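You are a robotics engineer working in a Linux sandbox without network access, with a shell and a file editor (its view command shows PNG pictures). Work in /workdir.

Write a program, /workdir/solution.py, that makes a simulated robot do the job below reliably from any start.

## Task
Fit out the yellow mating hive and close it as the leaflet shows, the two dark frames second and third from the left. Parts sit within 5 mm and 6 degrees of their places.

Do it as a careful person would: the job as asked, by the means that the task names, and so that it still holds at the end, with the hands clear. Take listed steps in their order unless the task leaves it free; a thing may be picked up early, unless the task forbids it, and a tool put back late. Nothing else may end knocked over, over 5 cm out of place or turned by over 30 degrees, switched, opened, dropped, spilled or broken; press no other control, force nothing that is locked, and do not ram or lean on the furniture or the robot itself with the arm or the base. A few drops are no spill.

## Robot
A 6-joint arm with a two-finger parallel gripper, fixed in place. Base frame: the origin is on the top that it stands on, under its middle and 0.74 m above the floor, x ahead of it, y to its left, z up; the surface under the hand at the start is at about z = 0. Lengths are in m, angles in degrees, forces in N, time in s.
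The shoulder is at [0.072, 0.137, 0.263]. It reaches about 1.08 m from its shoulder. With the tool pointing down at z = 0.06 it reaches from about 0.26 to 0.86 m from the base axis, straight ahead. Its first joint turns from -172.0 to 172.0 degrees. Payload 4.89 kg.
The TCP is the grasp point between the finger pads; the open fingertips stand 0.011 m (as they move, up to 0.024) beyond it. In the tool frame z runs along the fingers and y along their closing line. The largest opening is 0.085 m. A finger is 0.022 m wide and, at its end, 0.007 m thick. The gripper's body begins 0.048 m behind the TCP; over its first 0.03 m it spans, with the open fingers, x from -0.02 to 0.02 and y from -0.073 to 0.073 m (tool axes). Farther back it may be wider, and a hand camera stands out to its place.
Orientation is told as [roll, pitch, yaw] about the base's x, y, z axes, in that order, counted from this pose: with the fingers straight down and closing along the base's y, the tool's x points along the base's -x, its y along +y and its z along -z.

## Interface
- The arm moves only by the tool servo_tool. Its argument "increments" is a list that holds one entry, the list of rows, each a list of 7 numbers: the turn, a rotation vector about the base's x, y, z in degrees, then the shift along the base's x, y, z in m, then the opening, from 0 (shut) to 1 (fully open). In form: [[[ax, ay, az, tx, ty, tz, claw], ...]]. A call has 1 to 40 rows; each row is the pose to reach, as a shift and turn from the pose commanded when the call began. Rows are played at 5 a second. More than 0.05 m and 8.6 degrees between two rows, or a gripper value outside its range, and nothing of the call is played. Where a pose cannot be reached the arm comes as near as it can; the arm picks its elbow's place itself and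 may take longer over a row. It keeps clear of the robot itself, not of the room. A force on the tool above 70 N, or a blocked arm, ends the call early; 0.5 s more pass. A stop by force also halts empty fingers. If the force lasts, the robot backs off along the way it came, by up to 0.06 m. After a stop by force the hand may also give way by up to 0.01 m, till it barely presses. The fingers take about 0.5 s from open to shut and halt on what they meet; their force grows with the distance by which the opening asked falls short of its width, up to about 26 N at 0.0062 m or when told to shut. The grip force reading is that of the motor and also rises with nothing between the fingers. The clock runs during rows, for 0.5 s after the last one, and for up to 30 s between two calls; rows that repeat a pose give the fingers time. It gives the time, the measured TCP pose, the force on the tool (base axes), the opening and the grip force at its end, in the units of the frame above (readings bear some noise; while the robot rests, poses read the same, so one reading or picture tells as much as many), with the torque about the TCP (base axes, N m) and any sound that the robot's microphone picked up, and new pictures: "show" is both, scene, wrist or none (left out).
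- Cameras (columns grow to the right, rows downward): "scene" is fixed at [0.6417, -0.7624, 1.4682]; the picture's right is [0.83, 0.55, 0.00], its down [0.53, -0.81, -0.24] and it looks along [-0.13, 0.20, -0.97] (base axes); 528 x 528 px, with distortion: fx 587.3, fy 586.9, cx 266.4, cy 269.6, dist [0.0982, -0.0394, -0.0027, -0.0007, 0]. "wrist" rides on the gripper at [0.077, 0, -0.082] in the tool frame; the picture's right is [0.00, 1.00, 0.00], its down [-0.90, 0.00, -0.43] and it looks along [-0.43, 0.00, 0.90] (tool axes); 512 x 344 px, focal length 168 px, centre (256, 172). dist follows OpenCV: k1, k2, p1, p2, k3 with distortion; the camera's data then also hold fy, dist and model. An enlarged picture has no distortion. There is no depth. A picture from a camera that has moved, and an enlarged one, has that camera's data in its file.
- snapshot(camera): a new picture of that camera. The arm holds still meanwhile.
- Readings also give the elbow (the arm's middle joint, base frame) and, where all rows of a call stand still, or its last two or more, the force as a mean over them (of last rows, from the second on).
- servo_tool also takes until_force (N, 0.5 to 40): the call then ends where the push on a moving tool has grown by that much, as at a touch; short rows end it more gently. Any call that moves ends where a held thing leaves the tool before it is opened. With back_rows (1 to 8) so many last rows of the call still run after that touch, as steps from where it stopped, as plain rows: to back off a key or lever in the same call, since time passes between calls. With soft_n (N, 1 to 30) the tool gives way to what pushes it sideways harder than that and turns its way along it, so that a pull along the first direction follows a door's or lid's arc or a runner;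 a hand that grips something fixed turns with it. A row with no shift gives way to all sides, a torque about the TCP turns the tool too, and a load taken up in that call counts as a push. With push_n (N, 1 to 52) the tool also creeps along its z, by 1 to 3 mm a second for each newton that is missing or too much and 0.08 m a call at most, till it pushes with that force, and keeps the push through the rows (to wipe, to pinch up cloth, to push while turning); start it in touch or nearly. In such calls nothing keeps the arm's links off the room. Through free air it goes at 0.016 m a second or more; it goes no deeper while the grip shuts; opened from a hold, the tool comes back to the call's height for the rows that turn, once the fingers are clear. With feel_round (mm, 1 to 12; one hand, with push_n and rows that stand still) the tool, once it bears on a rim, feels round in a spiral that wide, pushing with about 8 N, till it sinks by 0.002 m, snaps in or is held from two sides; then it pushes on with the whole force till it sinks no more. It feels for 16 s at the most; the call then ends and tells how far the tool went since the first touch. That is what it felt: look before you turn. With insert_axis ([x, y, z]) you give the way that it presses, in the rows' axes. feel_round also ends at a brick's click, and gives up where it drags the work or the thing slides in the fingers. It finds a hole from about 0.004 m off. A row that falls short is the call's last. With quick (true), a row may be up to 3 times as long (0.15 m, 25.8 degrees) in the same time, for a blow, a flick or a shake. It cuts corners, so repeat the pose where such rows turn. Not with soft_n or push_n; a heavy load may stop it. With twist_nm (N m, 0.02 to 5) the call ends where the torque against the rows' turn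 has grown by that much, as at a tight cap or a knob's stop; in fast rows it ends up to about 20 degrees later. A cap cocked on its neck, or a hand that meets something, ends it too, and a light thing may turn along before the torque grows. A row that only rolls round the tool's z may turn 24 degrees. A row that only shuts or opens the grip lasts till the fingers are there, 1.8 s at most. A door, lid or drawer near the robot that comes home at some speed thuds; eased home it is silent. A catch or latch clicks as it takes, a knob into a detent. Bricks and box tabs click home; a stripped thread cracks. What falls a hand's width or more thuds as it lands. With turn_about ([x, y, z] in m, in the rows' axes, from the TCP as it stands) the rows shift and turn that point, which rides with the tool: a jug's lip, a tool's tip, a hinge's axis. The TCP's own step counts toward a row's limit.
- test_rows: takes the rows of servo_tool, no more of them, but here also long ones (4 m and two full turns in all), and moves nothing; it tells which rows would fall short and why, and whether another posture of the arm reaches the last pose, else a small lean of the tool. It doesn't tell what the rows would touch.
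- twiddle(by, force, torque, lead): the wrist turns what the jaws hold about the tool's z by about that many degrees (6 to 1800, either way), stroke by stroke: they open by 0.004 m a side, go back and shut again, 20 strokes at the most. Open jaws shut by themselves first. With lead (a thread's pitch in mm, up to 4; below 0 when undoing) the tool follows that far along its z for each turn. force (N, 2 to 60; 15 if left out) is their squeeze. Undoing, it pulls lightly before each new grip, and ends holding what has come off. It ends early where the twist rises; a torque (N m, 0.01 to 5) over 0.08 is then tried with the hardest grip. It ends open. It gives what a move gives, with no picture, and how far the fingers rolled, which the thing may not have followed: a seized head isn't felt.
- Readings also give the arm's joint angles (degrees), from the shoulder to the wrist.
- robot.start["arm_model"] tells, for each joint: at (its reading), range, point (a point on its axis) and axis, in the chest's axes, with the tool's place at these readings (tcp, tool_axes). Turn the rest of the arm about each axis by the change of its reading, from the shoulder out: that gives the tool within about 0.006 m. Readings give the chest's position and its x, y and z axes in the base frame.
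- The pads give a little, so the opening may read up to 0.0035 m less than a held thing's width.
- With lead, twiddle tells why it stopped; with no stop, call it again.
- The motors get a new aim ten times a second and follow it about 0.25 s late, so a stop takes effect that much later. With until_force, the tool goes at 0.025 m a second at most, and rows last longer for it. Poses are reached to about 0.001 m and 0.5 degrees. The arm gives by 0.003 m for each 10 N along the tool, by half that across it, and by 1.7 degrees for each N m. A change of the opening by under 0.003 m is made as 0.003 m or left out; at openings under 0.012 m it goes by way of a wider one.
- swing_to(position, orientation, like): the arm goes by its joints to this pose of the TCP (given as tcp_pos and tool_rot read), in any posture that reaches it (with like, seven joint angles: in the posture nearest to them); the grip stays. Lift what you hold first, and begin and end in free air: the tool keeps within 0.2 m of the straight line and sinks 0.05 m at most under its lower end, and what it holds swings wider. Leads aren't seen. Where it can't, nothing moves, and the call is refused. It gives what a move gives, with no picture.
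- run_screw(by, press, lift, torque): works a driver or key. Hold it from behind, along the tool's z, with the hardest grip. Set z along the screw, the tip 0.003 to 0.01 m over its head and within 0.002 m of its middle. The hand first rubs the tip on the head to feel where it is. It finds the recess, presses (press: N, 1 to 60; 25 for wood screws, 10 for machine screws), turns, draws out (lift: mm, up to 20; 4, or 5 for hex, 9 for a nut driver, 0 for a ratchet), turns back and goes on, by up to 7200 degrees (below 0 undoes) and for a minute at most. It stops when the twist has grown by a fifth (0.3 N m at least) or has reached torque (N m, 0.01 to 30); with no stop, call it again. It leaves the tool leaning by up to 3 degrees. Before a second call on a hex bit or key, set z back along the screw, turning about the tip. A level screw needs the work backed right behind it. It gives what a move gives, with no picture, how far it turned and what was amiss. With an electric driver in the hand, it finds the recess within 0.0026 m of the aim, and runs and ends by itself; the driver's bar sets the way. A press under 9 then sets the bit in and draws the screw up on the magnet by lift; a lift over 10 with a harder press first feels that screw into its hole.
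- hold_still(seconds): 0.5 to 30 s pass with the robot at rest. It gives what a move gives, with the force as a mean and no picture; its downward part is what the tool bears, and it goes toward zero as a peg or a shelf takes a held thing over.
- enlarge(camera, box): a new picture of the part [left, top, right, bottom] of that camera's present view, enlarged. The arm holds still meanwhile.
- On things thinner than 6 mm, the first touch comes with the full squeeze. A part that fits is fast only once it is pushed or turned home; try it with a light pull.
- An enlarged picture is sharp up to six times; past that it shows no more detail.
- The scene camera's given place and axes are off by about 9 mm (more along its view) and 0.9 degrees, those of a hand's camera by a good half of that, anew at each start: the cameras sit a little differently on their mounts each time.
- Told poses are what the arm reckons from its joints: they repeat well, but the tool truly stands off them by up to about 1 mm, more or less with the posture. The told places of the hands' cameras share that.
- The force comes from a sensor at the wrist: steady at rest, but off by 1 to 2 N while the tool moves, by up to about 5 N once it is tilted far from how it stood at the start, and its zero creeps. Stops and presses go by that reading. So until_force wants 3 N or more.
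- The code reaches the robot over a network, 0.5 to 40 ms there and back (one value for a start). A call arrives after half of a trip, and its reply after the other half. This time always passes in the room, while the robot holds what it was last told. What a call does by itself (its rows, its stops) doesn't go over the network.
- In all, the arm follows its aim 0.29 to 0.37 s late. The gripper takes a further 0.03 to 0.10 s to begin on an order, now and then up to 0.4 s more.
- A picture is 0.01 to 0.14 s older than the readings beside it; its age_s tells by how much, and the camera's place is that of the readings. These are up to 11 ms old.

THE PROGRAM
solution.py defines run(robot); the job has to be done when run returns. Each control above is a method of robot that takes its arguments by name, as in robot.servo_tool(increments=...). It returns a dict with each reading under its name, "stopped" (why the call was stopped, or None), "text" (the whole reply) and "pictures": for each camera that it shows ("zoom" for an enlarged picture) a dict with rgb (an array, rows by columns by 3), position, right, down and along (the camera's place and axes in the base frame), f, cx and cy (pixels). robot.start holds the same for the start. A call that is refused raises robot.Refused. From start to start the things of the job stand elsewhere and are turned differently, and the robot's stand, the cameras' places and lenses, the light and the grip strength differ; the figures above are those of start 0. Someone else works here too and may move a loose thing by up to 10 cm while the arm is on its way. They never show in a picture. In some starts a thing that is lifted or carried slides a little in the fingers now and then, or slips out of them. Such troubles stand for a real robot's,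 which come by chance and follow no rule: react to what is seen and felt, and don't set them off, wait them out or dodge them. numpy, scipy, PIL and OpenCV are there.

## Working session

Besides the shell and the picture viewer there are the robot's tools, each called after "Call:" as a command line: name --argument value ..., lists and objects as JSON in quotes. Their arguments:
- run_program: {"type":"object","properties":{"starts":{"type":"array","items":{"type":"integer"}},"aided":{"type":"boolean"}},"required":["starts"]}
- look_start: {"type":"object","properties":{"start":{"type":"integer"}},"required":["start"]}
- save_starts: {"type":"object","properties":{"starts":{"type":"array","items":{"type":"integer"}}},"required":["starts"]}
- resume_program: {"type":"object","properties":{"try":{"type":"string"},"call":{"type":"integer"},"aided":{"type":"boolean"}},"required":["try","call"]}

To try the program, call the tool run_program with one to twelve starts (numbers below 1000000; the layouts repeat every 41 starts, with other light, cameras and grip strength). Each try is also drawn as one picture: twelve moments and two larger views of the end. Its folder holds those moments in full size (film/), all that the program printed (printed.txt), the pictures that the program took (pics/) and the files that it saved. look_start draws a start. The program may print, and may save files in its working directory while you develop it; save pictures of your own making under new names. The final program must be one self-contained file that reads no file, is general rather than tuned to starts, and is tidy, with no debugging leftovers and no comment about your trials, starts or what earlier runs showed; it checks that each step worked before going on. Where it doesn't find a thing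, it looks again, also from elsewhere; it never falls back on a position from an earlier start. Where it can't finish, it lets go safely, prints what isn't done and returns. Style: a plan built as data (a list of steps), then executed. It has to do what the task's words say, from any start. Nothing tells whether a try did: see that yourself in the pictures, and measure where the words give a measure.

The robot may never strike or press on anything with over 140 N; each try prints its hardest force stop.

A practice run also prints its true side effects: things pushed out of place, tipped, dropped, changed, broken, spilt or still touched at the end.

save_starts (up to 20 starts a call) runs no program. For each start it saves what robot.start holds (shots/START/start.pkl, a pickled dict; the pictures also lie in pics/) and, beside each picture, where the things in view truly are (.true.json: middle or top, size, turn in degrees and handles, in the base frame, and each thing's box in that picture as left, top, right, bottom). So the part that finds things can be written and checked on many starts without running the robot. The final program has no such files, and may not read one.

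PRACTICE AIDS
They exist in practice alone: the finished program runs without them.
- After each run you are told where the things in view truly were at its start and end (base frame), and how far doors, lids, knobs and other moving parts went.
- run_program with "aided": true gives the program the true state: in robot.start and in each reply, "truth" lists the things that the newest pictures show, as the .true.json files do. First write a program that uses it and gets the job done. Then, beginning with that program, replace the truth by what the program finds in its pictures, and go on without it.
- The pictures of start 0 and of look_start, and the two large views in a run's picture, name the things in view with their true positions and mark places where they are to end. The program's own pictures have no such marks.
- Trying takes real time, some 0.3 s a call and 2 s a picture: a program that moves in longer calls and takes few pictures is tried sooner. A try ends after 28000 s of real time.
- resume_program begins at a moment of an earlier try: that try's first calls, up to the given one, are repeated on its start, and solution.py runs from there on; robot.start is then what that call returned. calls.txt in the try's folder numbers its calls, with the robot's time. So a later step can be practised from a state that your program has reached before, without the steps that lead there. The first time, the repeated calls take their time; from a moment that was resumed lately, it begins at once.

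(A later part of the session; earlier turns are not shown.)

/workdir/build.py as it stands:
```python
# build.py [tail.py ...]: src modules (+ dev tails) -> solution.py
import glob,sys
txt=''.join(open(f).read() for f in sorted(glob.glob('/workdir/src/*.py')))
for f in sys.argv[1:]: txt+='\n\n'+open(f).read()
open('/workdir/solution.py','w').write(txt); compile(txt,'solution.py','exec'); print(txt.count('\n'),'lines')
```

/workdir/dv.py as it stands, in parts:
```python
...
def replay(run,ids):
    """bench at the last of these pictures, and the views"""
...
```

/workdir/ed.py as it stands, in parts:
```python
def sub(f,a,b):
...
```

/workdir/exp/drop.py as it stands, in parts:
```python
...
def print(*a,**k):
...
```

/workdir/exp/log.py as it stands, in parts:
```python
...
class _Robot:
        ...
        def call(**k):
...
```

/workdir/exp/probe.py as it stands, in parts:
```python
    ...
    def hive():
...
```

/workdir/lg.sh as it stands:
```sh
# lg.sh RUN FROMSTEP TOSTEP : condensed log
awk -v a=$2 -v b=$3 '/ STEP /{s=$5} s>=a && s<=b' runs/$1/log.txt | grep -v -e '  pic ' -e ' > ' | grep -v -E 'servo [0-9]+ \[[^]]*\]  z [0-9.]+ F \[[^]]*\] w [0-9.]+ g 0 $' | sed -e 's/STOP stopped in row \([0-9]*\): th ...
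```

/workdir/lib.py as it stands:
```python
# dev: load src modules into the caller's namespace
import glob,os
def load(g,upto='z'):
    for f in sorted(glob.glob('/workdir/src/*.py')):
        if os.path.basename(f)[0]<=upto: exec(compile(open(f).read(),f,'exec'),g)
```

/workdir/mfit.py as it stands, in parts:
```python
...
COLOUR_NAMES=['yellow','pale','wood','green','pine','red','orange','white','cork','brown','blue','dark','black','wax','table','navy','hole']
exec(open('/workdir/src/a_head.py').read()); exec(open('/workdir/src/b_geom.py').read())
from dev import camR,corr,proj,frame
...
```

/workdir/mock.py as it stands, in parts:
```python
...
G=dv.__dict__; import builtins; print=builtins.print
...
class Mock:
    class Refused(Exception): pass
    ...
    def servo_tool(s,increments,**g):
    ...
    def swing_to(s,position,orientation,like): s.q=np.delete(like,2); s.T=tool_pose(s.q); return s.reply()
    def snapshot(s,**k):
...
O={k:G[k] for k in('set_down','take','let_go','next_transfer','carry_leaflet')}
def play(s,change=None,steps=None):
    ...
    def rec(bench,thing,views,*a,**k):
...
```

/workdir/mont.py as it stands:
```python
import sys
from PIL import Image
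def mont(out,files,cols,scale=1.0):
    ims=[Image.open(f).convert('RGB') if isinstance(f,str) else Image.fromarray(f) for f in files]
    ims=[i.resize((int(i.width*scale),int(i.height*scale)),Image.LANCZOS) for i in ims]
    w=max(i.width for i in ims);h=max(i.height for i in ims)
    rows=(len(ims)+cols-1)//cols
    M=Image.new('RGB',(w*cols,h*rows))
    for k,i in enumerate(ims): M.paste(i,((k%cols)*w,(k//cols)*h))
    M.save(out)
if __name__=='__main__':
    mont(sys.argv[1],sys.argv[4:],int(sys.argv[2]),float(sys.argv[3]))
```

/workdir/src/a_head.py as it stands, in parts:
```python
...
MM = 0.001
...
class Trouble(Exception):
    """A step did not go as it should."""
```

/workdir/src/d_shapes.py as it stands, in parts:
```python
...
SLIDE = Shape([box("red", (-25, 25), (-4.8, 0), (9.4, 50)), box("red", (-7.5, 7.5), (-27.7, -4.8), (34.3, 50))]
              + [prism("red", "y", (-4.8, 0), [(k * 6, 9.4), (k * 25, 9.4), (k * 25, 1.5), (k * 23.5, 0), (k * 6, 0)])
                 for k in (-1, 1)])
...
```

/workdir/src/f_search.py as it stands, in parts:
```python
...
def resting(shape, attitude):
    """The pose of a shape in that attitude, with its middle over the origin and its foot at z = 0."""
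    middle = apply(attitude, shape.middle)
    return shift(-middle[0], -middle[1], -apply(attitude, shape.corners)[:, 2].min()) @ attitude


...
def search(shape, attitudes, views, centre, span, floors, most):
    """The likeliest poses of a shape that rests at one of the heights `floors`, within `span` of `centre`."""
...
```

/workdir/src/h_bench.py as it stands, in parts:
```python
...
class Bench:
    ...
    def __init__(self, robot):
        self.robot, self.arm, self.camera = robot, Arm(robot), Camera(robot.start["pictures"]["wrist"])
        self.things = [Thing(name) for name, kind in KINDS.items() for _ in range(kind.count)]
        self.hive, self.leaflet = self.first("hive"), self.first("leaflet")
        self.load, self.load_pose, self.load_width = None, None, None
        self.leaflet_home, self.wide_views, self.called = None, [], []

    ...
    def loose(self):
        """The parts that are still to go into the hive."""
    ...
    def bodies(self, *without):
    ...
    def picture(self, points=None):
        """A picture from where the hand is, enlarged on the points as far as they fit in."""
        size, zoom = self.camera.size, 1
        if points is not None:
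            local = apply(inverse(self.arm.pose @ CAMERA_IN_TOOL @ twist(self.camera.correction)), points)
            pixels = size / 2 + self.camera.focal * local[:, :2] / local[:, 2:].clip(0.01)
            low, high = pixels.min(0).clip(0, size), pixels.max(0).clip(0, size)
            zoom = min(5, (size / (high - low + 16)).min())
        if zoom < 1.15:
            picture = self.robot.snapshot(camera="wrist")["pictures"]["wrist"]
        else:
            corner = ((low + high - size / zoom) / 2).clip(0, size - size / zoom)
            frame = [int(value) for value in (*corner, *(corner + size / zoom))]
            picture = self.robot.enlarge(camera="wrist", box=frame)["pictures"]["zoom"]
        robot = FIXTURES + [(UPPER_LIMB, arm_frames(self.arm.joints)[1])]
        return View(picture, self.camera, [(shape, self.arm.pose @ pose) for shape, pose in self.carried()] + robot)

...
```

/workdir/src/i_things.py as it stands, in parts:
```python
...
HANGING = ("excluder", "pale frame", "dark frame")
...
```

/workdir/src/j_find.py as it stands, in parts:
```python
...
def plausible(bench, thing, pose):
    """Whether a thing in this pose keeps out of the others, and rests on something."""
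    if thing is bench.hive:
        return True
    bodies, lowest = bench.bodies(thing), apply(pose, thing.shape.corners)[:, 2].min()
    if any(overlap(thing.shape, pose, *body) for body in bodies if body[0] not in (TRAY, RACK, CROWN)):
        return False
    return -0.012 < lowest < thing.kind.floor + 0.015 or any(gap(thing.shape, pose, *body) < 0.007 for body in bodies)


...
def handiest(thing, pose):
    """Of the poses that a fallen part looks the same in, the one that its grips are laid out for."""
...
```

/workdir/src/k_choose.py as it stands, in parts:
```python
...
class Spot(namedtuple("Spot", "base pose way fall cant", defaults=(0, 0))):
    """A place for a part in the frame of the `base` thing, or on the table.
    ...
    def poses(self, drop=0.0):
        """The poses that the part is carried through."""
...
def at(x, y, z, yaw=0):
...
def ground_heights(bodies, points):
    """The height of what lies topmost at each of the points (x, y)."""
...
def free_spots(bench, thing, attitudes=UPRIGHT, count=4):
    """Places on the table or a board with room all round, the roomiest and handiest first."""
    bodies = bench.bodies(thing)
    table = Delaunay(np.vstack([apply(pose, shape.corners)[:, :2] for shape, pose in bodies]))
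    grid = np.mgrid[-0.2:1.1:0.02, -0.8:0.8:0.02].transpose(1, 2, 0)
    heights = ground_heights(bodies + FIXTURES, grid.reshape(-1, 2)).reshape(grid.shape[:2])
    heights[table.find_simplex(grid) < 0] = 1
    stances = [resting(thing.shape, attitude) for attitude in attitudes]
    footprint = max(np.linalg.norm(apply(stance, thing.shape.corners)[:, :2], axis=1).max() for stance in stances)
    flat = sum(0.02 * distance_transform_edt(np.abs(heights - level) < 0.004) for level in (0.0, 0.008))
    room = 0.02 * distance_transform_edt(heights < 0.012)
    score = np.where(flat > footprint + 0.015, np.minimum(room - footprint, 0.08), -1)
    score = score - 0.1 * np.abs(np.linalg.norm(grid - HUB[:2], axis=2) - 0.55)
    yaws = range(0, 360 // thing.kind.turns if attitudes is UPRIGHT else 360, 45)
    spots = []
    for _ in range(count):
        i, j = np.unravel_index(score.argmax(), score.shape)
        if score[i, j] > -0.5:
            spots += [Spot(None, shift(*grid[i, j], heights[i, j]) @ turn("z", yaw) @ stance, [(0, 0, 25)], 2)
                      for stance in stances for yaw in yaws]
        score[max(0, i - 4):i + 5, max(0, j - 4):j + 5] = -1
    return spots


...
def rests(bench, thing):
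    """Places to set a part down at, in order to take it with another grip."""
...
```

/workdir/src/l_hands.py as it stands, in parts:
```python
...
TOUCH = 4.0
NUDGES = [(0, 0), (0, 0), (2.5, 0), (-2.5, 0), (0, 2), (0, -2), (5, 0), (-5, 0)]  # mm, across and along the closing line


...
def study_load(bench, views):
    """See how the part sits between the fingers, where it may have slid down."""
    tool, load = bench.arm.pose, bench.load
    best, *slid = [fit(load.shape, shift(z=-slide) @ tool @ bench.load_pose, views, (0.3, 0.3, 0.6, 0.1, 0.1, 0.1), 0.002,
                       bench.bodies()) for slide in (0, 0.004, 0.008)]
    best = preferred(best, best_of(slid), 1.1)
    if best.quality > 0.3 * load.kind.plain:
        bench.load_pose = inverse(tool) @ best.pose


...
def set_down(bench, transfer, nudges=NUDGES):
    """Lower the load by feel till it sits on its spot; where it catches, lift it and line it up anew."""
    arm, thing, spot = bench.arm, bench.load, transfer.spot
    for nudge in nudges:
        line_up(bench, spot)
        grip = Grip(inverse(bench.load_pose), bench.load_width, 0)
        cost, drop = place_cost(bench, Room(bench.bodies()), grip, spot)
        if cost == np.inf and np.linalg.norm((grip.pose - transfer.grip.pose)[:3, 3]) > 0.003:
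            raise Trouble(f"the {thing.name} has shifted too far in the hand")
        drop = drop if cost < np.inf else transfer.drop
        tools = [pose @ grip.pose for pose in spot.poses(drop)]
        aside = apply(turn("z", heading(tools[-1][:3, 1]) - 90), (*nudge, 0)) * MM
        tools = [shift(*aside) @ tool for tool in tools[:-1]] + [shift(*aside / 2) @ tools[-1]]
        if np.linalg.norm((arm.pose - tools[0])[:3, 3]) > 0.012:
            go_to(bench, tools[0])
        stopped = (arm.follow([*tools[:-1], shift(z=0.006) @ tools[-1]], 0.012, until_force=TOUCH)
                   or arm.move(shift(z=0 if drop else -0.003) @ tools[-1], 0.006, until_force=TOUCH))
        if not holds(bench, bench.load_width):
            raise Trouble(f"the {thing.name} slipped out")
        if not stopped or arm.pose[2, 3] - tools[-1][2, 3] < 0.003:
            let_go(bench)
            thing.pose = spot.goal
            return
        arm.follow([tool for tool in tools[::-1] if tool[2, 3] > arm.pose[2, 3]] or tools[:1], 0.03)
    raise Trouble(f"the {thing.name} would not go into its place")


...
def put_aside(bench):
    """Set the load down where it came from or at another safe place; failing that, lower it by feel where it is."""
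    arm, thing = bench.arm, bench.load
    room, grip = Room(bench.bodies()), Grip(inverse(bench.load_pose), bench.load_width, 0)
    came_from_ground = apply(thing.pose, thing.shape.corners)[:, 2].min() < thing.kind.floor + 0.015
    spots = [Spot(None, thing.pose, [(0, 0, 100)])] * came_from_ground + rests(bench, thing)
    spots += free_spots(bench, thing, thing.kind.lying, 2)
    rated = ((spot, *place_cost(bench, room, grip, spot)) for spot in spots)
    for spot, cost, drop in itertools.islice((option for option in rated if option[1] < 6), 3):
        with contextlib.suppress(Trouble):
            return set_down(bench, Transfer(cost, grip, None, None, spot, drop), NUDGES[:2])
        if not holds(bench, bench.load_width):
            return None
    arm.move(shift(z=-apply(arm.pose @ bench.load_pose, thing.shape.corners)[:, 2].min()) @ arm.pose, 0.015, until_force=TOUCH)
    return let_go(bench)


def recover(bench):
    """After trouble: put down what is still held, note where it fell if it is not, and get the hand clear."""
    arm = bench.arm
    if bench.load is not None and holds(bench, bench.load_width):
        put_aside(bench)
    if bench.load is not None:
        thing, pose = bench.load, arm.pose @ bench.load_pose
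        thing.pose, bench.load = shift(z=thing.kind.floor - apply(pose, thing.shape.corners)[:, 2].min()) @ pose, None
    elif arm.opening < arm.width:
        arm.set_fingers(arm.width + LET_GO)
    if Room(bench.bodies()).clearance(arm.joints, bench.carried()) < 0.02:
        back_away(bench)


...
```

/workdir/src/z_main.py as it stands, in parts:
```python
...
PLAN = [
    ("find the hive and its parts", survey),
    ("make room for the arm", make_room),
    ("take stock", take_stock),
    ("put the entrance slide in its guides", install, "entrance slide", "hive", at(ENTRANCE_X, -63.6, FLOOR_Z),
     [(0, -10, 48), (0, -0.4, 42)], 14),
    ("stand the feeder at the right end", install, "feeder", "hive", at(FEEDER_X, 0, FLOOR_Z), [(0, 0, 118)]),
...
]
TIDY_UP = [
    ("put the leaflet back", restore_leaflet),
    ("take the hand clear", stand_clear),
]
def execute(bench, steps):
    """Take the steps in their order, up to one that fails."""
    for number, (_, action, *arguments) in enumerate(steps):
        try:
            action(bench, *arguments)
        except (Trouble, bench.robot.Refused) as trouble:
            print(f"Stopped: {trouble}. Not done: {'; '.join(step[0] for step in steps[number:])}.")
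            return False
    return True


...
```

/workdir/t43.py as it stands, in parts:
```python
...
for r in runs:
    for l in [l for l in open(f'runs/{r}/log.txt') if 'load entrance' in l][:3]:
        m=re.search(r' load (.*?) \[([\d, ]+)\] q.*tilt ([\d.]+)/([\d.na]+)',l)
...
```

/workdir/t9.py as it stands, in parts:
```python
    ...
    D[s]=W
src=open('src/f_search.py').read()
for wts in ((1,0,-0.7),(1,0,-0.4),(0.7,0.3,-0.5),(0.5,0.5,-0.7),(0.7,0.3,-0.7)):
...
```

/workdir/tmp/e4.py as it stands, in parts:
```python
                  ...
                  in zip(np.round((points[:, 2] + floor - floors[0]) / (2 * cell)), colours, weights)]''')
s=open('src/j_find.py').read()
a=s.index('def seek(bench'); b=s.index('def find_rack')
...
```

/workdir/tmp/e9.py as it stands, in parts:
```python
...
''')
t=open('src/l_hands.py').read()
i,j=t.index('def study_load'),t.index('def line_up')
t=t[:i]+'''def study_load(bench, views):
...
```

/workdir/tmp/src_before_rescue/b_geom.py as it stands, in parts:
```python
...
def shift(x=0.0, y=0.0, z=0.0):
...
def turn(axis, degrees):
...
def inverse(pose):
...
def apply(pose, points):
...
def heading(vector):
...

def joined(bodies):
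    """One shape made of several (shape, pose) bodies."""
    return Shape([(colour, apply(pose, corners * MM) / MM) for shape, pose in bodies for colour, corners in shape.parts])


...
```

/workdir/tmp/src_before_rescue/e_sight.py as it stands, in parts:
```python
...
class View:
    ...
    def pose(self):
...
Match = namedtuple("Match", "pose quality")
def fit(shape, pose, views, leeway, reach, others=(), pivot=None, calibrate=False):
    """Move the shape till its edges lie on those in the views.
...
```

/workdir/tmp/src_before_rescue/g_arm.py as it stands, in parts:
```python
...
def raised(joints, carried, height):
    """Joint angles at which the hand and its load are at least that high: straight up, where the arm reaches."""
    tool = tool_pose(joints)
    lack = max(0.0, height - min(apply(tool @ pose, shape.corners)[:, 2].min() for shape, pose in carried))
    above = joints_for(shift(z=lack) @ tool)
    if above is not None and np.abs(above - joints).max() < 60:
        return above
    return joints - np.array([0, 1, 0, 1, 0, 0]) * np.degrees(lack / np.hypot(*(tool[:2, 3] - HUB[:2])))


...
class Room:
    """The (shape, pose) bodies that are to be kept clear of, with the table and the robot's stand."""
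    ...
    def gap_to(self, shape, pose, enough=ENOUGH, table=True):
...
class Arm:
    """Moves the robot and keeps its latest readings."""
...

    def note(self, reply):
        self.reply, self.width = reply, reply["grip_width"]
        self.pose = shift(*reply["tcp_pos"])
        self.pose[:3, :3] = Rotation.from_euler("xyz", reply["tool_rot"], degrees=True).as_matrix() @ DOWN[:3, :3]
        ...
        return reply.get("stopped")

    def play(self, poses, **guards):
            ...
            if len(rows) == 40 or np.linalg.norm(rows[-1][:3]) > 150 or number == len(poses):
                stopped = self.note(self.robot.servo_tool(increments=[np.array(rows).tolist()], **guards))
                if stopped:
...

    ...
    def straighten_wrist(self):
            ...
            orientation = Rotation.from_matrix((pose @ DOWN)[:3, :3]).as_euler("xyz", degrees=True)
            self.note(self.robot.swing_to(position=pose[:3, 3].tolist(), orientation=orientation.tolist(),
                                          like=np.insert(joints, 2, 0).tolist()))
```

```bash
cd /workdir && cat ed.py && cat > tmp/e60.py <<'EOF'
from ed import sub
sub('src/l_hands.py','''NUDGES = [(0, 0), (0, 0), (2.5, 0), (-2.5, 0), (0, 2), (0, -2), (5, 0), (-5, 0)]  # mm, across and along the closing line
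''','''# Where a part catches: shifts in mm, across and along the closing line, and a swing about it.
NUDGES = [(0, 0, 0), (0, 0, 0), (2.5, 0, 0), (-2.5, 0, 0), (0, 0, 4), (0, 0, -4), (0, 2, 0), (0, -2, 0)]
''')
sub('src/l_hands.py','''    """See how the part sits between the fingers, where it may have slid down."""
    tool, load = bench.arm.pose, bench.load
    best, *slid = [fit(load.shape, shift(z=-slide) @ tool @ bench.load_pose, views, (0.3, 0.3, 0.6, 0.1, 0.1, 0.1), 0.002,
                       bench.bodies()) for slide in (0, 0.004, 0.008)]
''','''    """See how the part sits between the fingers. It may have slid down, and the lopsided slide may have swung."""
    tool, load = bench.arm.pose, bench.load
    leeway = (0.3, 0.3, 0.6, 0.1, 1.0 if load.shape is SLIDE else 0.1, 0.1)
    best, *slid = [fit(load.shape, shift(z=-sag) @ tool @ bench.load_pose, views, leeway, 0.002, bench.bodies(), tool)
                   for sag in (0, 0.004, 0.008)]
''')
sub('src/l_hands.py','''    for nudge in nudges:
''','''    for across, along, swing in nudges:
''')
sub('src/l_hands.py','''        tools = [pose @ grip.pose for pose in spot.poses(drop)]
        aside = apply(turn("z", heading(tools[-1][:3, 1]) - 90), (*nudge, 0)) * MM
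''','''        tools = [pose @ grip.pose @ turn("y", swing) for pose in spot.poses(drop)]
        aside = apply(turn("z", heading(tools[-1][:3, 1]) - 90), (across, along, 0)) * MM
''')
sub('src/l_hands.py','''    came_from_ground = apply(thing.pose, thing.shape.corners)[:, 2].min() < thing.kind.floor + 0.015
    spots = [Spot(None, thing.pose, [(0, 0, 100)])] * came_from_ground + rests(bench, thing)
    spots += free_spots(bench, thing, thing.kind.lying, 2)
''','''    spots = rests(bench, thing) + free_spots(bench, thing, thing.kind.lying, 2)
    if lowest(thing.shape, thing.pose) < thing.kind.floor + 0.015:
        spots.insert(0, Spot(None, thing.pose, [(0, 0, 100)]))
''')
sub('src/l_hands.py','''shift(z=-apply(arm.pose @ bench.load_pose, thing.shape.corners)[:, 2].min()) @ arm.pose''','''shift(z=-lowest(thing.shape, arm.pose @ bench.load_pose)) @ arm.pose''')
sub('src/l_hands.py','''thing.kind.floor - apply(pose, thing.shape.corners)[:, 2].min())''','''thing.kind.floor - lowest(thing.shape, pose))''')
sub('src/b_geom.py','''def joined(bodies):''','''def lowest(shape, pose):
    return apply(pose, shape.corners)[:, 2].min()


def joined(bodies):''')
sub('src/f_search.py','''-apply(attitude, shape.corners)[:, 2].min())''','''-lowest(shape, attitude))''')
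sub('src/g_arm.py','''min(apply(tool @ pose, shape.corners)[:, 2].min() for shape, pose in carried)''','''min(lowest(shape, tool @ pose) for shape, pose in carried)''')
sub('src/j_find.py','''    bodies, lowest = bench.bodies(thing), apply(pose, thing.shape.corners)[:, 2].min()
''','''    bodies = bench.bodies(thing)
''')
sub('src/j_find.py','''    return -0.012 < lowest < thing.kind.floor + 0.015 or any(''','''    on_ground = -0.012 < lowest(thing.shape, pose) < thing.kind.floor + 0.015
    return on_ground or any(''')
sub('src/z_main.py','[(0, -10, 48), (0, -0.4, 42)], 14)','[(0, -12, 100), (0, -10, 48), (0, -0.4, 42)], 14)')
sub('src/z_main.py','''TIDY_UP = [
''','''TIDY_UP = [
    ("put down what is still held", recover),
''')
sub('src/z_main.py','except (Trouble, bench.robot.Refused) as trouble:','except Exception as trouble:')
sub('src/g_arm.py','''    def note(self, reply):''','''    def call(self, control, **arguments):
        try:
            return getattr(self.robot, control)(**arguments)
        except self.robot.Refused as refusal:
            raise Trouble(f"the robot refused a call ({refusal})") from refusal

    def note(self, reply):''')
sub('src/g_arm.py','self.robot.servo_tool(increments','self.call("servo_tool", increments')
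sub('src/g_arm.py','''self.note(self.robot.swing_to(position=pose[:3, 3].tolist(), orientation=orientation.tolist(),
                                          like''','''self.note(self.call("swing_to", position=pose[:3, 3].tolist(), orientation=orientation.tolist(),
                                like''')
sub('src/h_bench.py','self.robot.snapshot(camera="wrist")','self.arm.call("snapshot", camera="wrist")')
sub('src/h_bench.py','self.robot.enlarge(camera="wrist", box=frame)','self.arm.call("enlarge", camera="wrist", box=frame)')
sub('src/h_bench.py','self.robot, self.arm, self.camera = robot, Arm(robot), Camera','self.arm, self.camera = Arm(robot), Camera')
EOF
PYTHONPATH=. python tmp/e60.py && grep -n 'bench.robot\|self.robot' src/*.py; cat mock2.py | head -60
```

```text
def sub(f,a,b):
    f='/workdir/src/'+f+'.py' if '/' not in f else f
    t=open(f).read(); assert t.count(a)==1,(f,a,t.count(a)); open(f,'w').write(t.replace(a,b))
src/g_arm.py:154:        self.robot, self.opening = robot, FULL_OPENING
src/g_arm.py:159:            return getattr(self.robot, control)(**arguments)
src/g_arm.py:160:        except self.robot.Refused as refusal:
# mock2.py seed...: one part lies fallen somewhere between its home and the hive
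from mock import *
import mock
STEP={'entrance slide':3,'feeder':4,'candy block':5,'excluder':8,'dark frame':9,'pale frame':11,'cork':15,'queen cage':16}
def one(seed,name):
    rng=np.random.default_rng(seed); s=int(rng.choice([2,3,4,5,6,7,10,11,12,13,14,15,0,8]))
    def steps(b,TR):
        def prepare(b):
            for st in [s for s in PLAN[3:STEP[name]] if len(s)>2]:
                t=[t for t in b.things if t.name==st[2] and t.seat is None][0]; t.pose=TR[t]=b.first(st[3]).pose@st[4]; t.spot=Spot(b.first(st[3]),*st[4:]); b.called.append(t); b.seat(t)
            t=[t for t in b.things if t.name==name and t.seat is None][0]
            room=Room(b.bodies(t))
            atts=list(t.kind.lying)+([turn('x',180)] if name in('cork','queen cage','entrance slide') else [])+([turn('y',90)] if 'slide' in name else [])
            for _ in range(500):
                k=rng.integers(len(atts)); p=(t.middle+rng.uniform()*(b.hive.middle-t.middle))[:2]+rng.normal(0,0.04,2)
                z=ground_heights(room.bodies,[p])[0]
                P=shift(*p,z+0.0002)@turn('z',rng.uniform(0,360))@resting(t.shape,atts[k])
                if z<0.014 and room.gap_to(t.shape,P)>0: break
            t.pose=TR[t]=handiest(t,P); print(name,'att',k,'at',(p*1e3).round(),'z %.0f'%(z*1e3),end=' ')
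            for o in b.things:
                if o.name==name and o is not t and o.seat is None: o.seat=inverse(b.hive.pose)@o.pose
        return PLAN[:3]+[('prep',prepare),PLAN[STEP[name]]]
    play(s,None,steps)
for a in sys.argv[1:]:
    one(int(a),list(STEP)[int(a)%8])
```

```bash
cd /workdir && cat > mock3.py <<'EOF'
# mock3.py seed...: the mock with random troubles, to find crashes
from mock import *
import mock,traceback,collections
S0=Mock.servo_tool
def one(seed):
    rng=np.random.default_rng(seed); s=int(rng.choice([2,3,4,5,6,7,10,11,12,13,14,15,0,8,1,17,18])); P=rng.choice([0.05,0.15,0.3]); C={}; stuck=[0]
    def fall(b,t,at):
        room=Room(b.bodies(t)); atts=list(t.kind.lying)+[np.eye(4)]*(t.name not in HANGING)
        for k in range(500):
            p=at[:2]+rng.normal(0,0.02+k*0.001,2); z=ground_heights(room.bodies,[p])[0]
            T=shift(*p,z+0.0002)@turn('z',rng.uniform(0,360))@resting(t.shape,atts[rng.integers(len(atts))])
            if z<0.014 and room.gap_to(t.shape,T)>0: return handiest(t,T) if T[2,2]<0.8 else T
    def servo(m,increments,**g):
        b=m.bench; R=np.array(increments[0])
        if not C.get('on'): return S0(m,increments,**g)
        if rng.random()<P/40: raise Mock.Refused('x')
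        if g and b.load and R[-1,5]<-0.015 and rng.random()<P/3 and not stuck[0]: stuck[0]=int(rng.choice([1,3,8,11,20]))
        if (g and stuck[0] and b.load and R[-1,5]<-0.015) or rng.random()<(P/6 if g else P/60):
            stuck[0]=max(0,stuck[0]-1)
            r=S0(m,[R[:max(1,len(R)//2)].tolist()],**g); r['stopped']='force'; return r
        if b.load and m.hold and rng.random()<P/12:
            m.hold=0; C['TR'][b.load]=fall(b,b.load,apply(m.T@b.load_pose,b.load.shape.middle))
        if not b.load and R[-1,6]==0 and rng.random()<P/3: m.hold=0
        if not b.load and rng.random()<P/40:
            L=[t for t in b.loose() if t.name not in HANGING]
            if L: t=L[rng.integers(len(L))]; T=fall(b,t,t.middle); C['TR'][t]=T if T is not None else C['TR'][t]
        return S0(m,increments,**g)
    Mock.servo_tool=servo
    def steps(b,TR):
        C['TR']=TR
        def on(b):
            C['on']=1; rec,jd=G['recognise'],G['judge']
            G['recognise']=lambda *a,**k: rng.random()>P/3 and rec(*a,**k)
            G['judge']=lambda *a,**k: Match(shift(*rng.normal(0,0.005,2))@jd(*a,**k).pose,rng.random()) if rng.random()<P/2 else jd(*a,**k)
            def sl(bench,views):
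                if rng.random()<P/2: bench.load_pose=inverse(bench.arm.pose)@shift(z=-rng.uniform(0,0.008))@bench.arm.pose@bench.load_pose
            G['study_load']=sl
            def sd(bench,tr,*a):
                th=bench.load; O['set_down'](bench,tr,*a); TR[th]=th.pose
            G['set_down']=sd
        return PLAN[:1]+[('on',on)]+PLAN[1:]
    def ex(bench,steps):
        for n,(w,action,*a) in enumerate(steps):
            try: action(bench,*a)
            except Trouble as t: print('\nSTOP at',w,':',t); return False
            except Exception: print('\nCRASH',traceback.format_exc()[-1200:]); return False
        return True
    mock.execute=ex
    print('seed',seed,'P',P,end=' '); play(s,None,steps)
for a in sys.argv[1:]: one(int(a))
EOF
sed -i "s/except self.robot.Refused/except self.robot.Refused/" src/g_arm.py; export OMP_NUM_THREADS=1; timeout 570 python mock3.py 1 2 3 4 5 6 7 8 > tmp/m1.txt 2>&1; sed -e 's/Trying again: the /!/g' -e 's/would not go into its place/catch/g' tmp/m1.txt | cut -c1-700
```

```text
seed 1 P 0.15 12: L(0,0,-4) ent* 3.1(23,29,o12) !hive is not where it was.|!robot refused a call (x).|!candy block slipped out.|exc 3.7(11,11,o7) !fingers missed the excluder.|exc 3.4(0,0,o7,d4) !dark frame slipped out.|dar# 6.4(29,67,o7) pal 4.2(0,0,o12,d4) !robot refused a call (x).|!arm was stopped on its way (force).|OK robot 1187s calls 375 pics 223 cpu 41s
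seed 2 P 0.05 1: L(40,10,-20) can# 0.0(0,0,o12)43s ent* 3.2(28,30,o12) exc 3.7(11,11,o7) !hand met something on its way to the dark frame.|!dark frame slipped out.|dar# 6.3(29,67,o7) pal 4.2(0,0,o12,d4) !pale frame did not come up.|pal# 4.8(0,64,o7)35s pal 5.9(28,11,o7,d4) L(-34,-23,20) OK robot 1062s calls 332 pics 179 cpu 113s
seed 3 P 0.05 8: L(0,0,-24) ent* 2.8(1,29,o7) exc 4.0(11,11,o7,d4) pal 4.2(0,0,o12,d4) pal 3.5(31,31,o12) [high 211]L(0,0,24) OK robot 744s calls 237 pics 120 cpu 24s
seed 4 P 0.3 0: L(0,0,-12) ent* 6.5(5,59,o12) !hive is not where it was.|!fingers missed the feeder.|!robot refused a call (x).|!candy block is not where it was.|exc 4.0(11,11,o7,d4) !excluder is not where it was.|exc 4.1(0,0,o7,d4) !hive is not where it was.|dar 3.6(31,31,o7) pal 4.2(0,0,o12,d4) pal 4.9(31,31,o12) !hive is not where it was.|!arm was stopped on its way (force).|pal 5.9(31,31,o12) !fingers missed the pale frame.|pal 6.9(31,31,o12) !fingers missed the crown board.|!robot refused a call (x).|!queen cage is not where it was.|!queen cage did not come up.|que# 2.6(14,14,o7)20s que# 4.8(14,75,o7) !hand met something on its way to the queen cage.|que# 5.8(14,75,o7) Trying again: no 
seed 5 P 0.3 15: 
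STOP at take stock : the arm was stopped on its way (force)
FAIL robot 62s calls 20 pics 16 cpu 1s
seed 6 P 0.15 11: L(10,-0,-16) ent* 4.1(2,59,o7) exc 3.0(11,11,o7,d4) !fingers missed the dark frame.|pal 4.3(0,0,o12,d4) !pale frame is not where it was.|!robot refused a call (x).|!pale frame is not where it was.|[high 206]!robot refused a call (x).|!queen cage did not come up.|!robot refused a call (x).|OK robot 958s calls 307 pics 173 cpu 50s
seed 7 P 0.15 18: L(90,80,-8) ent* 4.9(8,45,o4) exc 3.0(11,11,o7,d4) !dark frame catch.|pal 4.2(0,0,o12,d4) !hive is not where it was.|!fingers missed the pale frame.|cor 5.0(57,32,o7) [high 236]!queen cage catch.|L(-78,-92,8) OK robot 1145s calls 377 pics 208 cpu 36s
seed 8 P 0.05 0: L(0,0,-12) ent* 6.5(5,59,o12) [high 310]!candy block catch.|[high 310]exc 4.0(11,11,o7,d4) dar 3.6(31,31,o7) pal 4.2(0,0,o12,d4) pal 4.9(31,31,o12) OK robot 843s calls 268 pics 149 cpu 26s
```

```bash
cd /workdir && sed -e 's/Trying again: the /!/g' tmp/m1.txt | grep -A3 'seed 4' | cut -c600-1400; export OMP_NUM_THREADS=1; timeout 560 python mock3.py 9 10 11 12 13 14 15 16 17 18 19 20 > tmp/m1.txt 2>&1; grep -E -A14 'CRASH' tmp/m1.txt | cut -c1-200; grep -E -o 'seed [0-9]+ P [0-9.]+|STOP at.*|(OK|FAIL) robot.*' tmp/m1.txt
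```

```text
 4.8(14,75,o7) !hand met something on its way to the queen cage.|que# 5.8(14,75,o7) Trying again: no free way was found for the arm.|que# 6.8(14,75,o7) Trying again: no free way was found for the arm.|que# 7.8(14,75,o7)19s !queen cage is not where it was.|que# 8.8(14,75,o7)18s Trying again: no free way was found for the arm.|que# 5.6(45,45,o7) !queen cage is not where it was.|que# 5.1(29,59,o7) [high 462][high 311]OK robot 1727s calls 555 pics 336 cpu 132s



seed 9 P 0.3
STOP at take stock : the robot refused a call (x)
FAIL robot 68s calls 27 pics 17 cpu 3s
seed 10 P 0.3
STOP at put the entrance slide in its guides : no way was found to take the entrance slide
FAIL robot 502s calls 171 pics 126 cpu 122s
seed 11 P 0.05
OK robot 789s calls 253 pics 134 cpu 23s
seed 12 P 0.05
OK robot 738s calls 237 pics 126 cpu 22s
seed 13 P 0.3
STOP at make room for the arm : the robot refused a call (x)
FAIL robot 115s calls 43 pics 20 cpu 5s
seed 14 P 0.3
STOP at put the entrance slide in its guides : no way was found to take the entrance slide
FAIL robot 416s calls 136 pics 93 cpu 121s
seed 15 P 0.3
OK robot 1668s calls 537 pics 338 cpu 48s
seed 16 P 0.15
OK robot 893s calls 279 pics 163 cpu 34s
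seed 17 P 0.3
STOP at make room for the arm : the robot refused a call (x)
FAIL robot 46s calls 17 pics 10 cpu 2s
seed 18 P 0.15
STOP at hang a pale frame fourth from the left : no way was found to take the pale frame
STOP at put the leaflet back : the robot refused a call (x)
FAIL robot 1038s calls 329 pics 214 cpu 43s
seed 19 P 0.15
OK robot 771s calls 242 pics 127 cpu 23s
seed 20 P 0.05
OK robot 900s calls 286 pics 148 cpu 27s
```

```bash
cd /workdir && sed -e 's/Trying again: the /!/g' tmp/m1.txt | grep -E 'seed (10|14|18) ' | cut -c1-900; python build.py exp/log.py; python resume.py 028_start24 3 4; cat resume.py
```

```text
seed 10 P 0.3 8: L(0,0,-24) ent* 2.8(1,29,o7) !hive is not where it was.|ent* 6.8(59,59,o12) !hive is not where it was.|!robot refused a call (x).|Trying again: no way was found to take the entrance slide.|Trying again: no way was found to take the entrance slide.|Trying again: no way was found to take the entrance slide.|
seed 14 P 0.3 4: L(0,0,-12) ent* 2.1(1,0,o7) !robot refused a call (x).|ent* 3.1(12,14,o12) !arm was stopped on its way (force).|Trying again: no way was found to take the entrance slide.|Trying again: no way was found to take the entrance slide.|!arm was stopped on its way (force).|Trying again: no way was found to take the entrance slide.|
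seed 18 P 0.15 17: L(0,70,8) L(-10,10,-8) ent* 3.7(54,0,o7) !hand met something on its way to the entrance slide.|ent* 5.1(5,59,o7) !hive is not where it was.|!arm was stopped on its way (force).|exc 3.0(11,11,o7,d4) pal 4.2(0,0,o12,d4) !fingers missed the pale frame.|!fingers missed the pale frame.|!pale frame did not come up.|!robot refused a call (x).|Trying again: no way was found to take the pale frame.|Trying again: no way was found to take the pale frame.|!arm was stopped on its way (force).|Trying again: no way was found to take the pale frame.|
2033 lines
2037 lines
call 44
# resume.py RUN STEP [STOP]: build solution.py that goes on from that step of that run
import sys,pickle,os
run,step=sys.argv[1],int(sys.argv[2])
S=[s for s in pickle.load(open(f'runs/{run}/log.pkl','rb'))[1] if s['step']==step][0]
open('tmp/res.py','w').write('_D.resume=%r\n_D.stop=%s\n'%(pickle.dumps(S,2),sys.argv[3] if len(sys.argv)>3 else None))
os.system('python build.py exp/log.py tmp/res.py'); print('call',S['n'])
```

Call:
resume_program --try "028_start24" --call 44 --aided true

```text
start 24: the program ran to its end; ended at 175 s after 26 calls; force stops 0; side effects: none; picture: runs/029_start24/film.png
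truly, at the start (base frame, m): mating hive body middle [0.612, 0.039, 0.059], turned 145.0 degrees; pale wax frame middle [0.261, -0.217, 0.06], turned 47.0 degrees; dark comb frame middle [0.383, -0.085, 0.06], turned 47.0 degrees; dark comb frame middle [0.292, -0.184, 0.06], turned 47.0 degrees; pale wax frame middle [0.353, -0.118, 0.06], turned 47.0 degrees; pale wax frame middle [0.413, -0.052, 0.06], turned 47.0 degrees; bee candy block middle [0.829, 0.321, 0.053], turned -39.0 degrees; bee candy block middle [0.706, 0.313, 0.053], turned -159.0 degrees; entrance slide middle [0.855, 0.281, 0.032], turned 39.0 degrees; hive feeder middle [0.689, 0.24, 0.056], turned 39.0 degrees; queen excluder middle [0.322, -0.151, 0.057], turned 47.0 degrees; crown board middle [0.917, 0.184, 0.019], turned -156.0 degrees; queen cage middle [0.78, 0.399, 0.037], turned -156.0 degrees; feed hole cork middle [0.832, 0.404, 0.019], turned -47.0 degrees; hive roof middle [0.444, -0.266, 0.039], turned 46.0 degrees
truly, at the end (base frame, m): mating hive body middle [0.612, 0.039, 0.059], turned 145.0 degrees; pale wax frame middle [0.261, -0.217, 0.06], turned 47.0 degrees; dark comb frame middle [0.383, -0.085, 0.06], turned 47.0 degrees; dark comb frame middle [0.292, -0.184, 0.06], turned 47.0 degrees; pale wax frame middle [0.353, -0.118, 0.06], turned 47.0 degrees; pale wax frame middle [0.413, -0.052, 0.06], turned 47.0 degrees; bee candy block middle [0.829, 0.321, 0.053], turned -39.0 degrees; bee candy block middle [0.706, 0.313, 0.053], turned -159.0 degrees; entrance slide middle [0.674, 0.068, 0.039], turned 145.0 degrees; hive feeder middle [0.689, 0.24, 0.056], turned 39.0 degrees; queen excluder middle [0.322, -0.151, 0.057], turned 47.0 degrees; crown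 board middle [0.917, 0.184, 0.019], turned -156.0 degrees; queen cage middle [0.78, 0.399, 0.037], turned -156.0 degrees; feed hole cork middle [0.832, 0.404, 0.019], turned -47.0 degrees; hive roof middle [0.444, -0.266, 0.039], turned 46.0 degrees
Stopped: dev stop. Not done: stand the feeder at the right end; put a candy block in the feeder's front half; put a candy block in the feeder's back half; see that the feeder has kept its place; hang the excluder beside the feeder; hang a dark frame second from the left; hang a dark frame third from the left; hang a pale frame first from the left; hang a pale frame fourth from the left; hang a pale frame fifth from the left; lay the crown board on, its big hole over the feeder; put the cork in the big hole; hang the queen cage in the small hole; put the roof on.
calls 70 pics 9 robot s 175 real s 138
```

```bash
cd /workdir && bash lg.sh 029_start24 3 3; python resume.py 028_start0 3 4
cat > tmp/dbg.py <<'EOF'
import sys; sys.argv=['x']; sys.path.insert(0,'.')
from mock3 import *
old=O['next_transfer']
def nt(b,t,spot):
    try: return old(b,t,spot)
    except Trouble:
        print('\nPOSE in hive',(inverse(b.hive.pose)@t.pose).round(3).tolist(),(t.middle*1e3).round(),b.arm.joints.round()); raise KeyboardInterrupt
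O['next_transfer']=nt
for s in (10,14):
    try: one(s)
    except KeyboardInterrupt: pass
EOF
timeout 500 python tmp/dbg.py | cut -c1-400
```

```text
 44 0 80 STEP 3 put the entrance slide in its guides
 51 131 93 recognise entrance slide [0, 1, 2] True q [1.19] [855 283 33] err[-0.4 1.7 0.7] dyaw -0.1 tilt 3.6/3.0 0s
 51 131 93 transfer entrance slide to hive final cost 0.9 lean 13,9 width 15.0 open 39.0 rise 30 drop 0 grip [0.0 -21.3 61.5] 0s
 53 134 96 recognise entrance slide [3] True q [1.08] [854 282 33] err[-0.5 1.4 0.8] dyaw 0.1 tilt 3.5/3.0 0s
 54 138 98 servo 17 [-10 12 -63] u4.0 z 69.1 F [-0.6 0.0 -0.2] w 39.3 g 0 
 55 140 101 servo 3 [0 0 0] z 69.2 F [-0.7 -0.3 0.2] w 16.0 g 42 
 56 142 103 servo 8 [0 0 30] u12 z 99.0 F [-0.9 0.6 -1.2] w 16.0 g 42 
 57 148 111 servo 28 [-175 -191 76] z 174.9 F [0.7 0.1 -0.1] w 16.0 g 42 
 59 148 112 load entrance slide [4, 5] q [0.73 0.71] moved [-2.8 0.1 1.6] [-0.0 -4.4 -0.0] err[0.6 0.7 0.4] dyaw 0.1 tilt 4.4/4.0
 59 148 112 recognise hive [4, 5] True q [1.62] [612 40 61] err[-0.2 0.7 1.8] dyaw 0.4 tilt 0.0/0.0 0s
 60 150 114 servo 4 [-0 1 2] z 177.0 F [0.3 -0.4 -0.8] w 16.0 g 42 
 62 150 115 load entrance slide [6, 7] q [0.74 0.68] moved [0.1 -0.4 0.4] [0.0 -0.1 0.0] err[-0.2 0.9 -0.3] dyaw -0.4 tilt 0.1/0.0
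 62 150 115 recognise hive [6, 7] True q [1.57] [612 39 61] err[-0.0 0.3 2.0] dyaw 0.3 tilt 0.0/0.0 0s
 63 159 125 servo 40 [-7 -10 -86] u4.0 z 90.6 F [1.1 0.0 -0.9] w 16.0 g 42 
 64 161 126 servo 4 [-0 -0 -7] u4.0 z 83.2 F [1.3 0.3 0.1] w 16.0 g 42 
 65 163 129 servo 9 [-0 0 -9] u4.0 z 77.4 F [1.0 -0.5 0.5] w 16.0 g 42 TOUCH9
 67 168 133 servo 14 [9 13 63] u8 z 140.2 F [1.0 -0.3 -0.6] w 19.5 g 0 
 68 168 133 sits_well entrance slide True q [1.11] off [1.4] 0.1 err[0.5 1.0 0.2] dyaw 0.2 tilt 0.0/2.0
 68 168 133 TROUBLE dev stop
2037 lines
call 55
seed 10 P 0.3 8: L(0,0,-24) ent* 2.8(1,29,o7) Trying again: the hive is not where it was.|ent* 6.8(59,59,o12) Trying again: the hive is not where it was.|Trying again: the robot refused a call (x).|
POSE in hive [[0.919, 0.0, 0.394, 0.071], [-0.394, 0.0, 0.919, -0.039], [0.0, -1.0, 0.0, 0.012], [0.0, 0.0, 0.0, 1.0]] [ 558. -338.   26.] [-54.  11. 132. 165.  79. -94.]
seed 14 P 0.3 4: L(0,0,-12) ent* 2.1(1,0,o7) Trying again: the robot refused a call (x).|ent* 3.1(12,14,o12) Trying again: the arm was stopped on its way (force).|
POSE in hive [[-1.0, -0.0, -0.0, 0.075], [0.0, -1.0, -0.0, -0.072], [0.0, 0.0, 1.0, 0.056], [0.0, 0.0, 0.0, 1.0]] [703.   2.  82.] [ -25.   11.  117.  142.   70. -124.]
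```

Call:
resume_program --try "028_start0" --call 55 --aided true

```text
start 0: the program ran to its end; ended at 257 s after 43 calls; force stops 0; side effects: none; picture: runs/030_start0/film.png
truly, at the start (base frame, m): mating hive body middle [0.46, -0.33, 0.059], turned 0.0 degrees; pale wax frame middle [0.035, -0.322, 0.06], turned -5.0 degrees; dark comb frame middle [0.215, -0.337, 0.06], turned -5.0 degrees; dark comb frame middle [0.08, -0.326, 0.06], turned -5.0 degrees; pale wax frame middle [0.17, -0.334, 0.06], turned -5.0 degrees; pale wax frame middle [0.26, -0.341, 0.06], turned -5.0 degrees; bee candy block middle [0.842, -0.551, 0.053], turned 50.0 degrees; bee candy block middle [0.85, -0.267, 0.053], turned 89.0 degrees; entrance slide middle [0.859, -0.48, 0.014], turned 33.0 degrees; hive feeder middle [0.665, -0.348, 0.056], turned -157.0 degrees; queen excluder middle [0.125, -0.33, 0.057], turned -5.0 degrees; crown board middle [0.643, -0.524, 0.019], turned -161.0 degrees; queen cage middle [0.745, -0.295, 0.037], turned 34.0 degrees; feed hole cork middle [0.915, -0.357, 0.019], turned 179.0 degrees; hive roof middle [0.132, -0.506, 0.039], turned -5.0 degrees; mating hive leaflet middle [0.421, 0.024, 0.133], turned -12.0 degrees
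truly, at the end (base frame, m): mating hive body middle [0.461, -0.33, 0.059], turned 0.0 degrees; pale wax frame middle [0.035, -0.322, 0.06], turned -5.0 degrees; dark comb frame middle [0.215, -0.337, 0.06], turned -5.0 degrees; dark comb frame middle [0.08, -0.326, 0.06], turned -5.0 degrees; pale wax frame middle [0.17, -0.334, 0.06], turned -5.0 degrees; pale wax frame middle [0.26, -0.341, 0.06], turned -5.0 degrees; bee candy block middle [0.842, -0.551, 0.053], turned 50.0 degrees; bee candy block middle [0.85, -0.267, 0.053], turned 89.0 degrees; entrance slide middle [0.426, -0.39, 0.039], turned 0.0 degrees; hive feeder middle [0.665, -0.348, 0.056], turned -157.0 degrees; queen excluder middle [0.125, -0.33, 0.057], turned -5.0 degrees; crown board middle [0.643, -0.524, 0.019], turned -161.0 degrees; queen cage middle [0.745, -0.295, 0.037], turned 34.0 degrees; feed hole cork middle [0.915, -0.357, 0.019], turned 179.0 degrees; hive roof middle [0.132, -0.506, 0.039], turned -5.0 degrees
Stopped: dev stop. Not done: stand the feeder at the right end; put a candy block in the feeder's front half; put a candy block in the feeder's back half; see that the feeder has kept its place; hang the excluder beside the feeder; hang a dark frame second from the left; hang a dark frame third from the left; hang a pale frame first from the left; hang a pale frame fourth from the left; hang a pale frame fifth from the left; lay the crown board on, its big hole over the feeder; put the cork in the big hole; hang the queen cage in the small hole; put the roof on.
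calls 98 pics 13 robot s 257 real s 227
```

```bash
cd /workdir && bash lg.sh 030_start0 3 3; cat > t44.py <<'EOF'
# study_load old vs new pivot on logged loads: error against the truth
from dv import *
E={}
for r in sys.argv[1:]:
    for l in open(f'runs/{r}/log.txt'):
        m=re.search(r' load (.*?) \[([\d, ]+)\] q.*err\[(.*?)\]',l)
        if not m: continue
        ids=[int(x) for x in m.group(2).split(',')]
        b,V=replay(r,ids); study_load(b,V)
        mid=apply(b.arm.pose@b.load_pose,b.load.shape.middle); t=min(V[-1].truth[b.load.name],key=lambda t:np.linalg.norm(mid-t['centre']))
        E.setdefault(b.load.name,[]).append([np.linalg.norm([float(x) for x in m.group(3).split()]),np.linalg.norm(mid-t['centre'])*1e3])
for k,v in E.items(): print(k,len(v),np.mean(v,0).round(2),np.max(v,0).round(1))
EOF
python t44.py 028_start0 028_start5 028_start8 028_start23 028_start25
```

```text
 55 0 102 STEP 3 put the entrance slide in its guides
 61 155 113 recognise entrance slide [0, 1, 2] True q [1.07 1.00 0.87 0.85] [859 -479 13] err[0.3 1.3 -0.5] dyaw -0.5 tilt 54.2/54.0 1s
 61 155 115 transfer entrance slide to hive REST cost 6.4 lean 5,60 width 50.0 open 74.0 rise 30 drop 0 grip [-0.0 12.5 48.6] 1s
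 65 168 125 recognise entrance slide [3] True q [1.27] [860 -479 13] err[1.1 1.3 -0.5] dyaw -0.5 tilt 54.1/54.0 0s
 66 173 128 servo 17 [4 -6 -65] u4.0 z 49.0 F [-0.1 0.2 0.4] w 73.9 g 0 
 67 174 131 servo 3 [0 0 0] z 49.4 F [-0.1 0.5 2.4] w 50.0 g 25 
 68 177 133 servo 8 [0 0 30] u12 z 78.9 F [0.1 0.2 -0.4] w 50.0 g 26 
 69 184 143 servo 34 [-251 47 59] z 137.4 F [2.8 0.9 -1.0] w 50.0 g 26 
 70 188 148 servo 15 [-75 40 28] z 165.7 F [3.8 1.4 -1.2] w 50.0 g 26 
 72 188 149 load entrance slide [4, 5] q [0.81 0.61] moved [-0.0 0.2 0.7] [-0.0 -0.2 -0.1] err[-0.1 0.4 -0.3] dyaw -0.1 tilt 0.2/1.0
 72 188 149 recognise hive [4, 5] True q [1.35] [460 -329 60] err[0.5 1.2 1.4] dyaw -0.3 tilt 0.2/0.0 0s
 73 193 156 servo 19 [-1 3 -39] u4.0 z 126.5 F [3.3 1.2 -1.4] w 50.0 g 25 
 74 195 159 servo 9 [1 -0 -9] u4.0 z 120.8 F [4.1 1.7 -0.8] w 50.0 g 26 TOUCH8
 76 200 163 servo 15 [-1 -57 32] u8 z 152.5 F [3.3 1.5 -2.3] w 55.2 g 0 
 82 211 174 recognise entrance slide [6, 7, 8] True q [0.87] [537 -366 96] err[1.0 0.1 -1.1] dyaw -0.4 tilt 0.7/0.0 0s
 82 211 174 transfer entrance slide to hive final cost 2.0 lean 19,20 width 15.0 open 29.0 rise 110 drop 0 grip [0.0 -25.4 63.4] 0s
 84 214 177 recognise entrance slide [9] True q [1.07] [538 -366 96] err[1.7 -0.1 -1.0] dyaw -0.5 tilt 0.7/0.0 0s
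 85 218 180 servo 17 [1 -22 -62] u4.0 z 134.3 F [0.2 0.5 0.9] w 28.8 g 0 
 86 220 182 servo 3 [0 0 0] z 134.4 F [0.0 0.2 1.3] w 16.0 g 26 
 87 226 190 servo 27 [0 0 110] u12 z 244.0 F [-0.3 0.3 -0.3] w 16.0 g 26 
 88 233 199 servo 31 [-96 -51 -54] z 190.4 F [0.6 0.2 -0.5] w 16.0 g 26 
 89 235 202 servo 8 [-16 -5 -14] z 176.5 F [0.8 0.2 -0.1] w 16.0 g 26 
 91 235 203 load entrance slide [10, 11] q [0.76 0.64] moved [0.8 0.3 0.2] [-0.1 0.6 0.0] err[0.2 1.1 -0.8] dyaw -0.2 tilt 0.8/1.0
 91 235 204 recognise hive [10, 11] True q [1.65] [461 -329 61] err[0.2 0.9 1.6] dyaw 0.1 tilt 0.2/0.0 0s
 92 245 215 servo 40 [1 11 -86] u4.0 z 89.9 F [0.8 0.0 -0.3] w 16.0 g 26 
 93 246 217 servo 4 [0 0 -7] u4.0 z 82.8 F [0.8 0.3 -0.5] w 16.0 g 26 
 94 249 220 servo 9 [-0 1 -9] u4.0 z 76.6 F [1.1 0.1 0.3] w 16.0 g 26 TOUCH9
 96 254 224 servo 15 [0 -22 61] u8 z 137.8 F [1.2 0.5 -0.6] w 18.9 g 0 
 97 254 224 sits_well entrance slide True q [1.27] off [1.6] 0.0 err[0.4 0.6 -0.5] dyaw 0.1 tilt 0.2/3.0
 97 254 224 TROUBLE dev stop
entrance slide 9 [1.02 1.46] [1.8 4.1]
feeder 5 [0.96 0.99] [1.3 1.3]
candy block 10 [2.55 2.6 ] [3.2 3.3]
excluder 5 [1.25 1.24] [1.7 1.6]
dark frame 10 [1.55 1.58] [2.4 2.4]
pale frame 16 [1.15 1.18] [2.1 2.1]
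crown board 5 [0.77 0.78] [1.4 1.4]
cork 7 [1.37 1.39] [1.8 1.9]
queen cage 5 [1.59 1.6 ] [2.2 2.2]
roof 5 [2.15 2.14] [2.7 2.7]
```

```bash
cd /workdir && python build.py exp/log.py
```

```text
2033 lines
```

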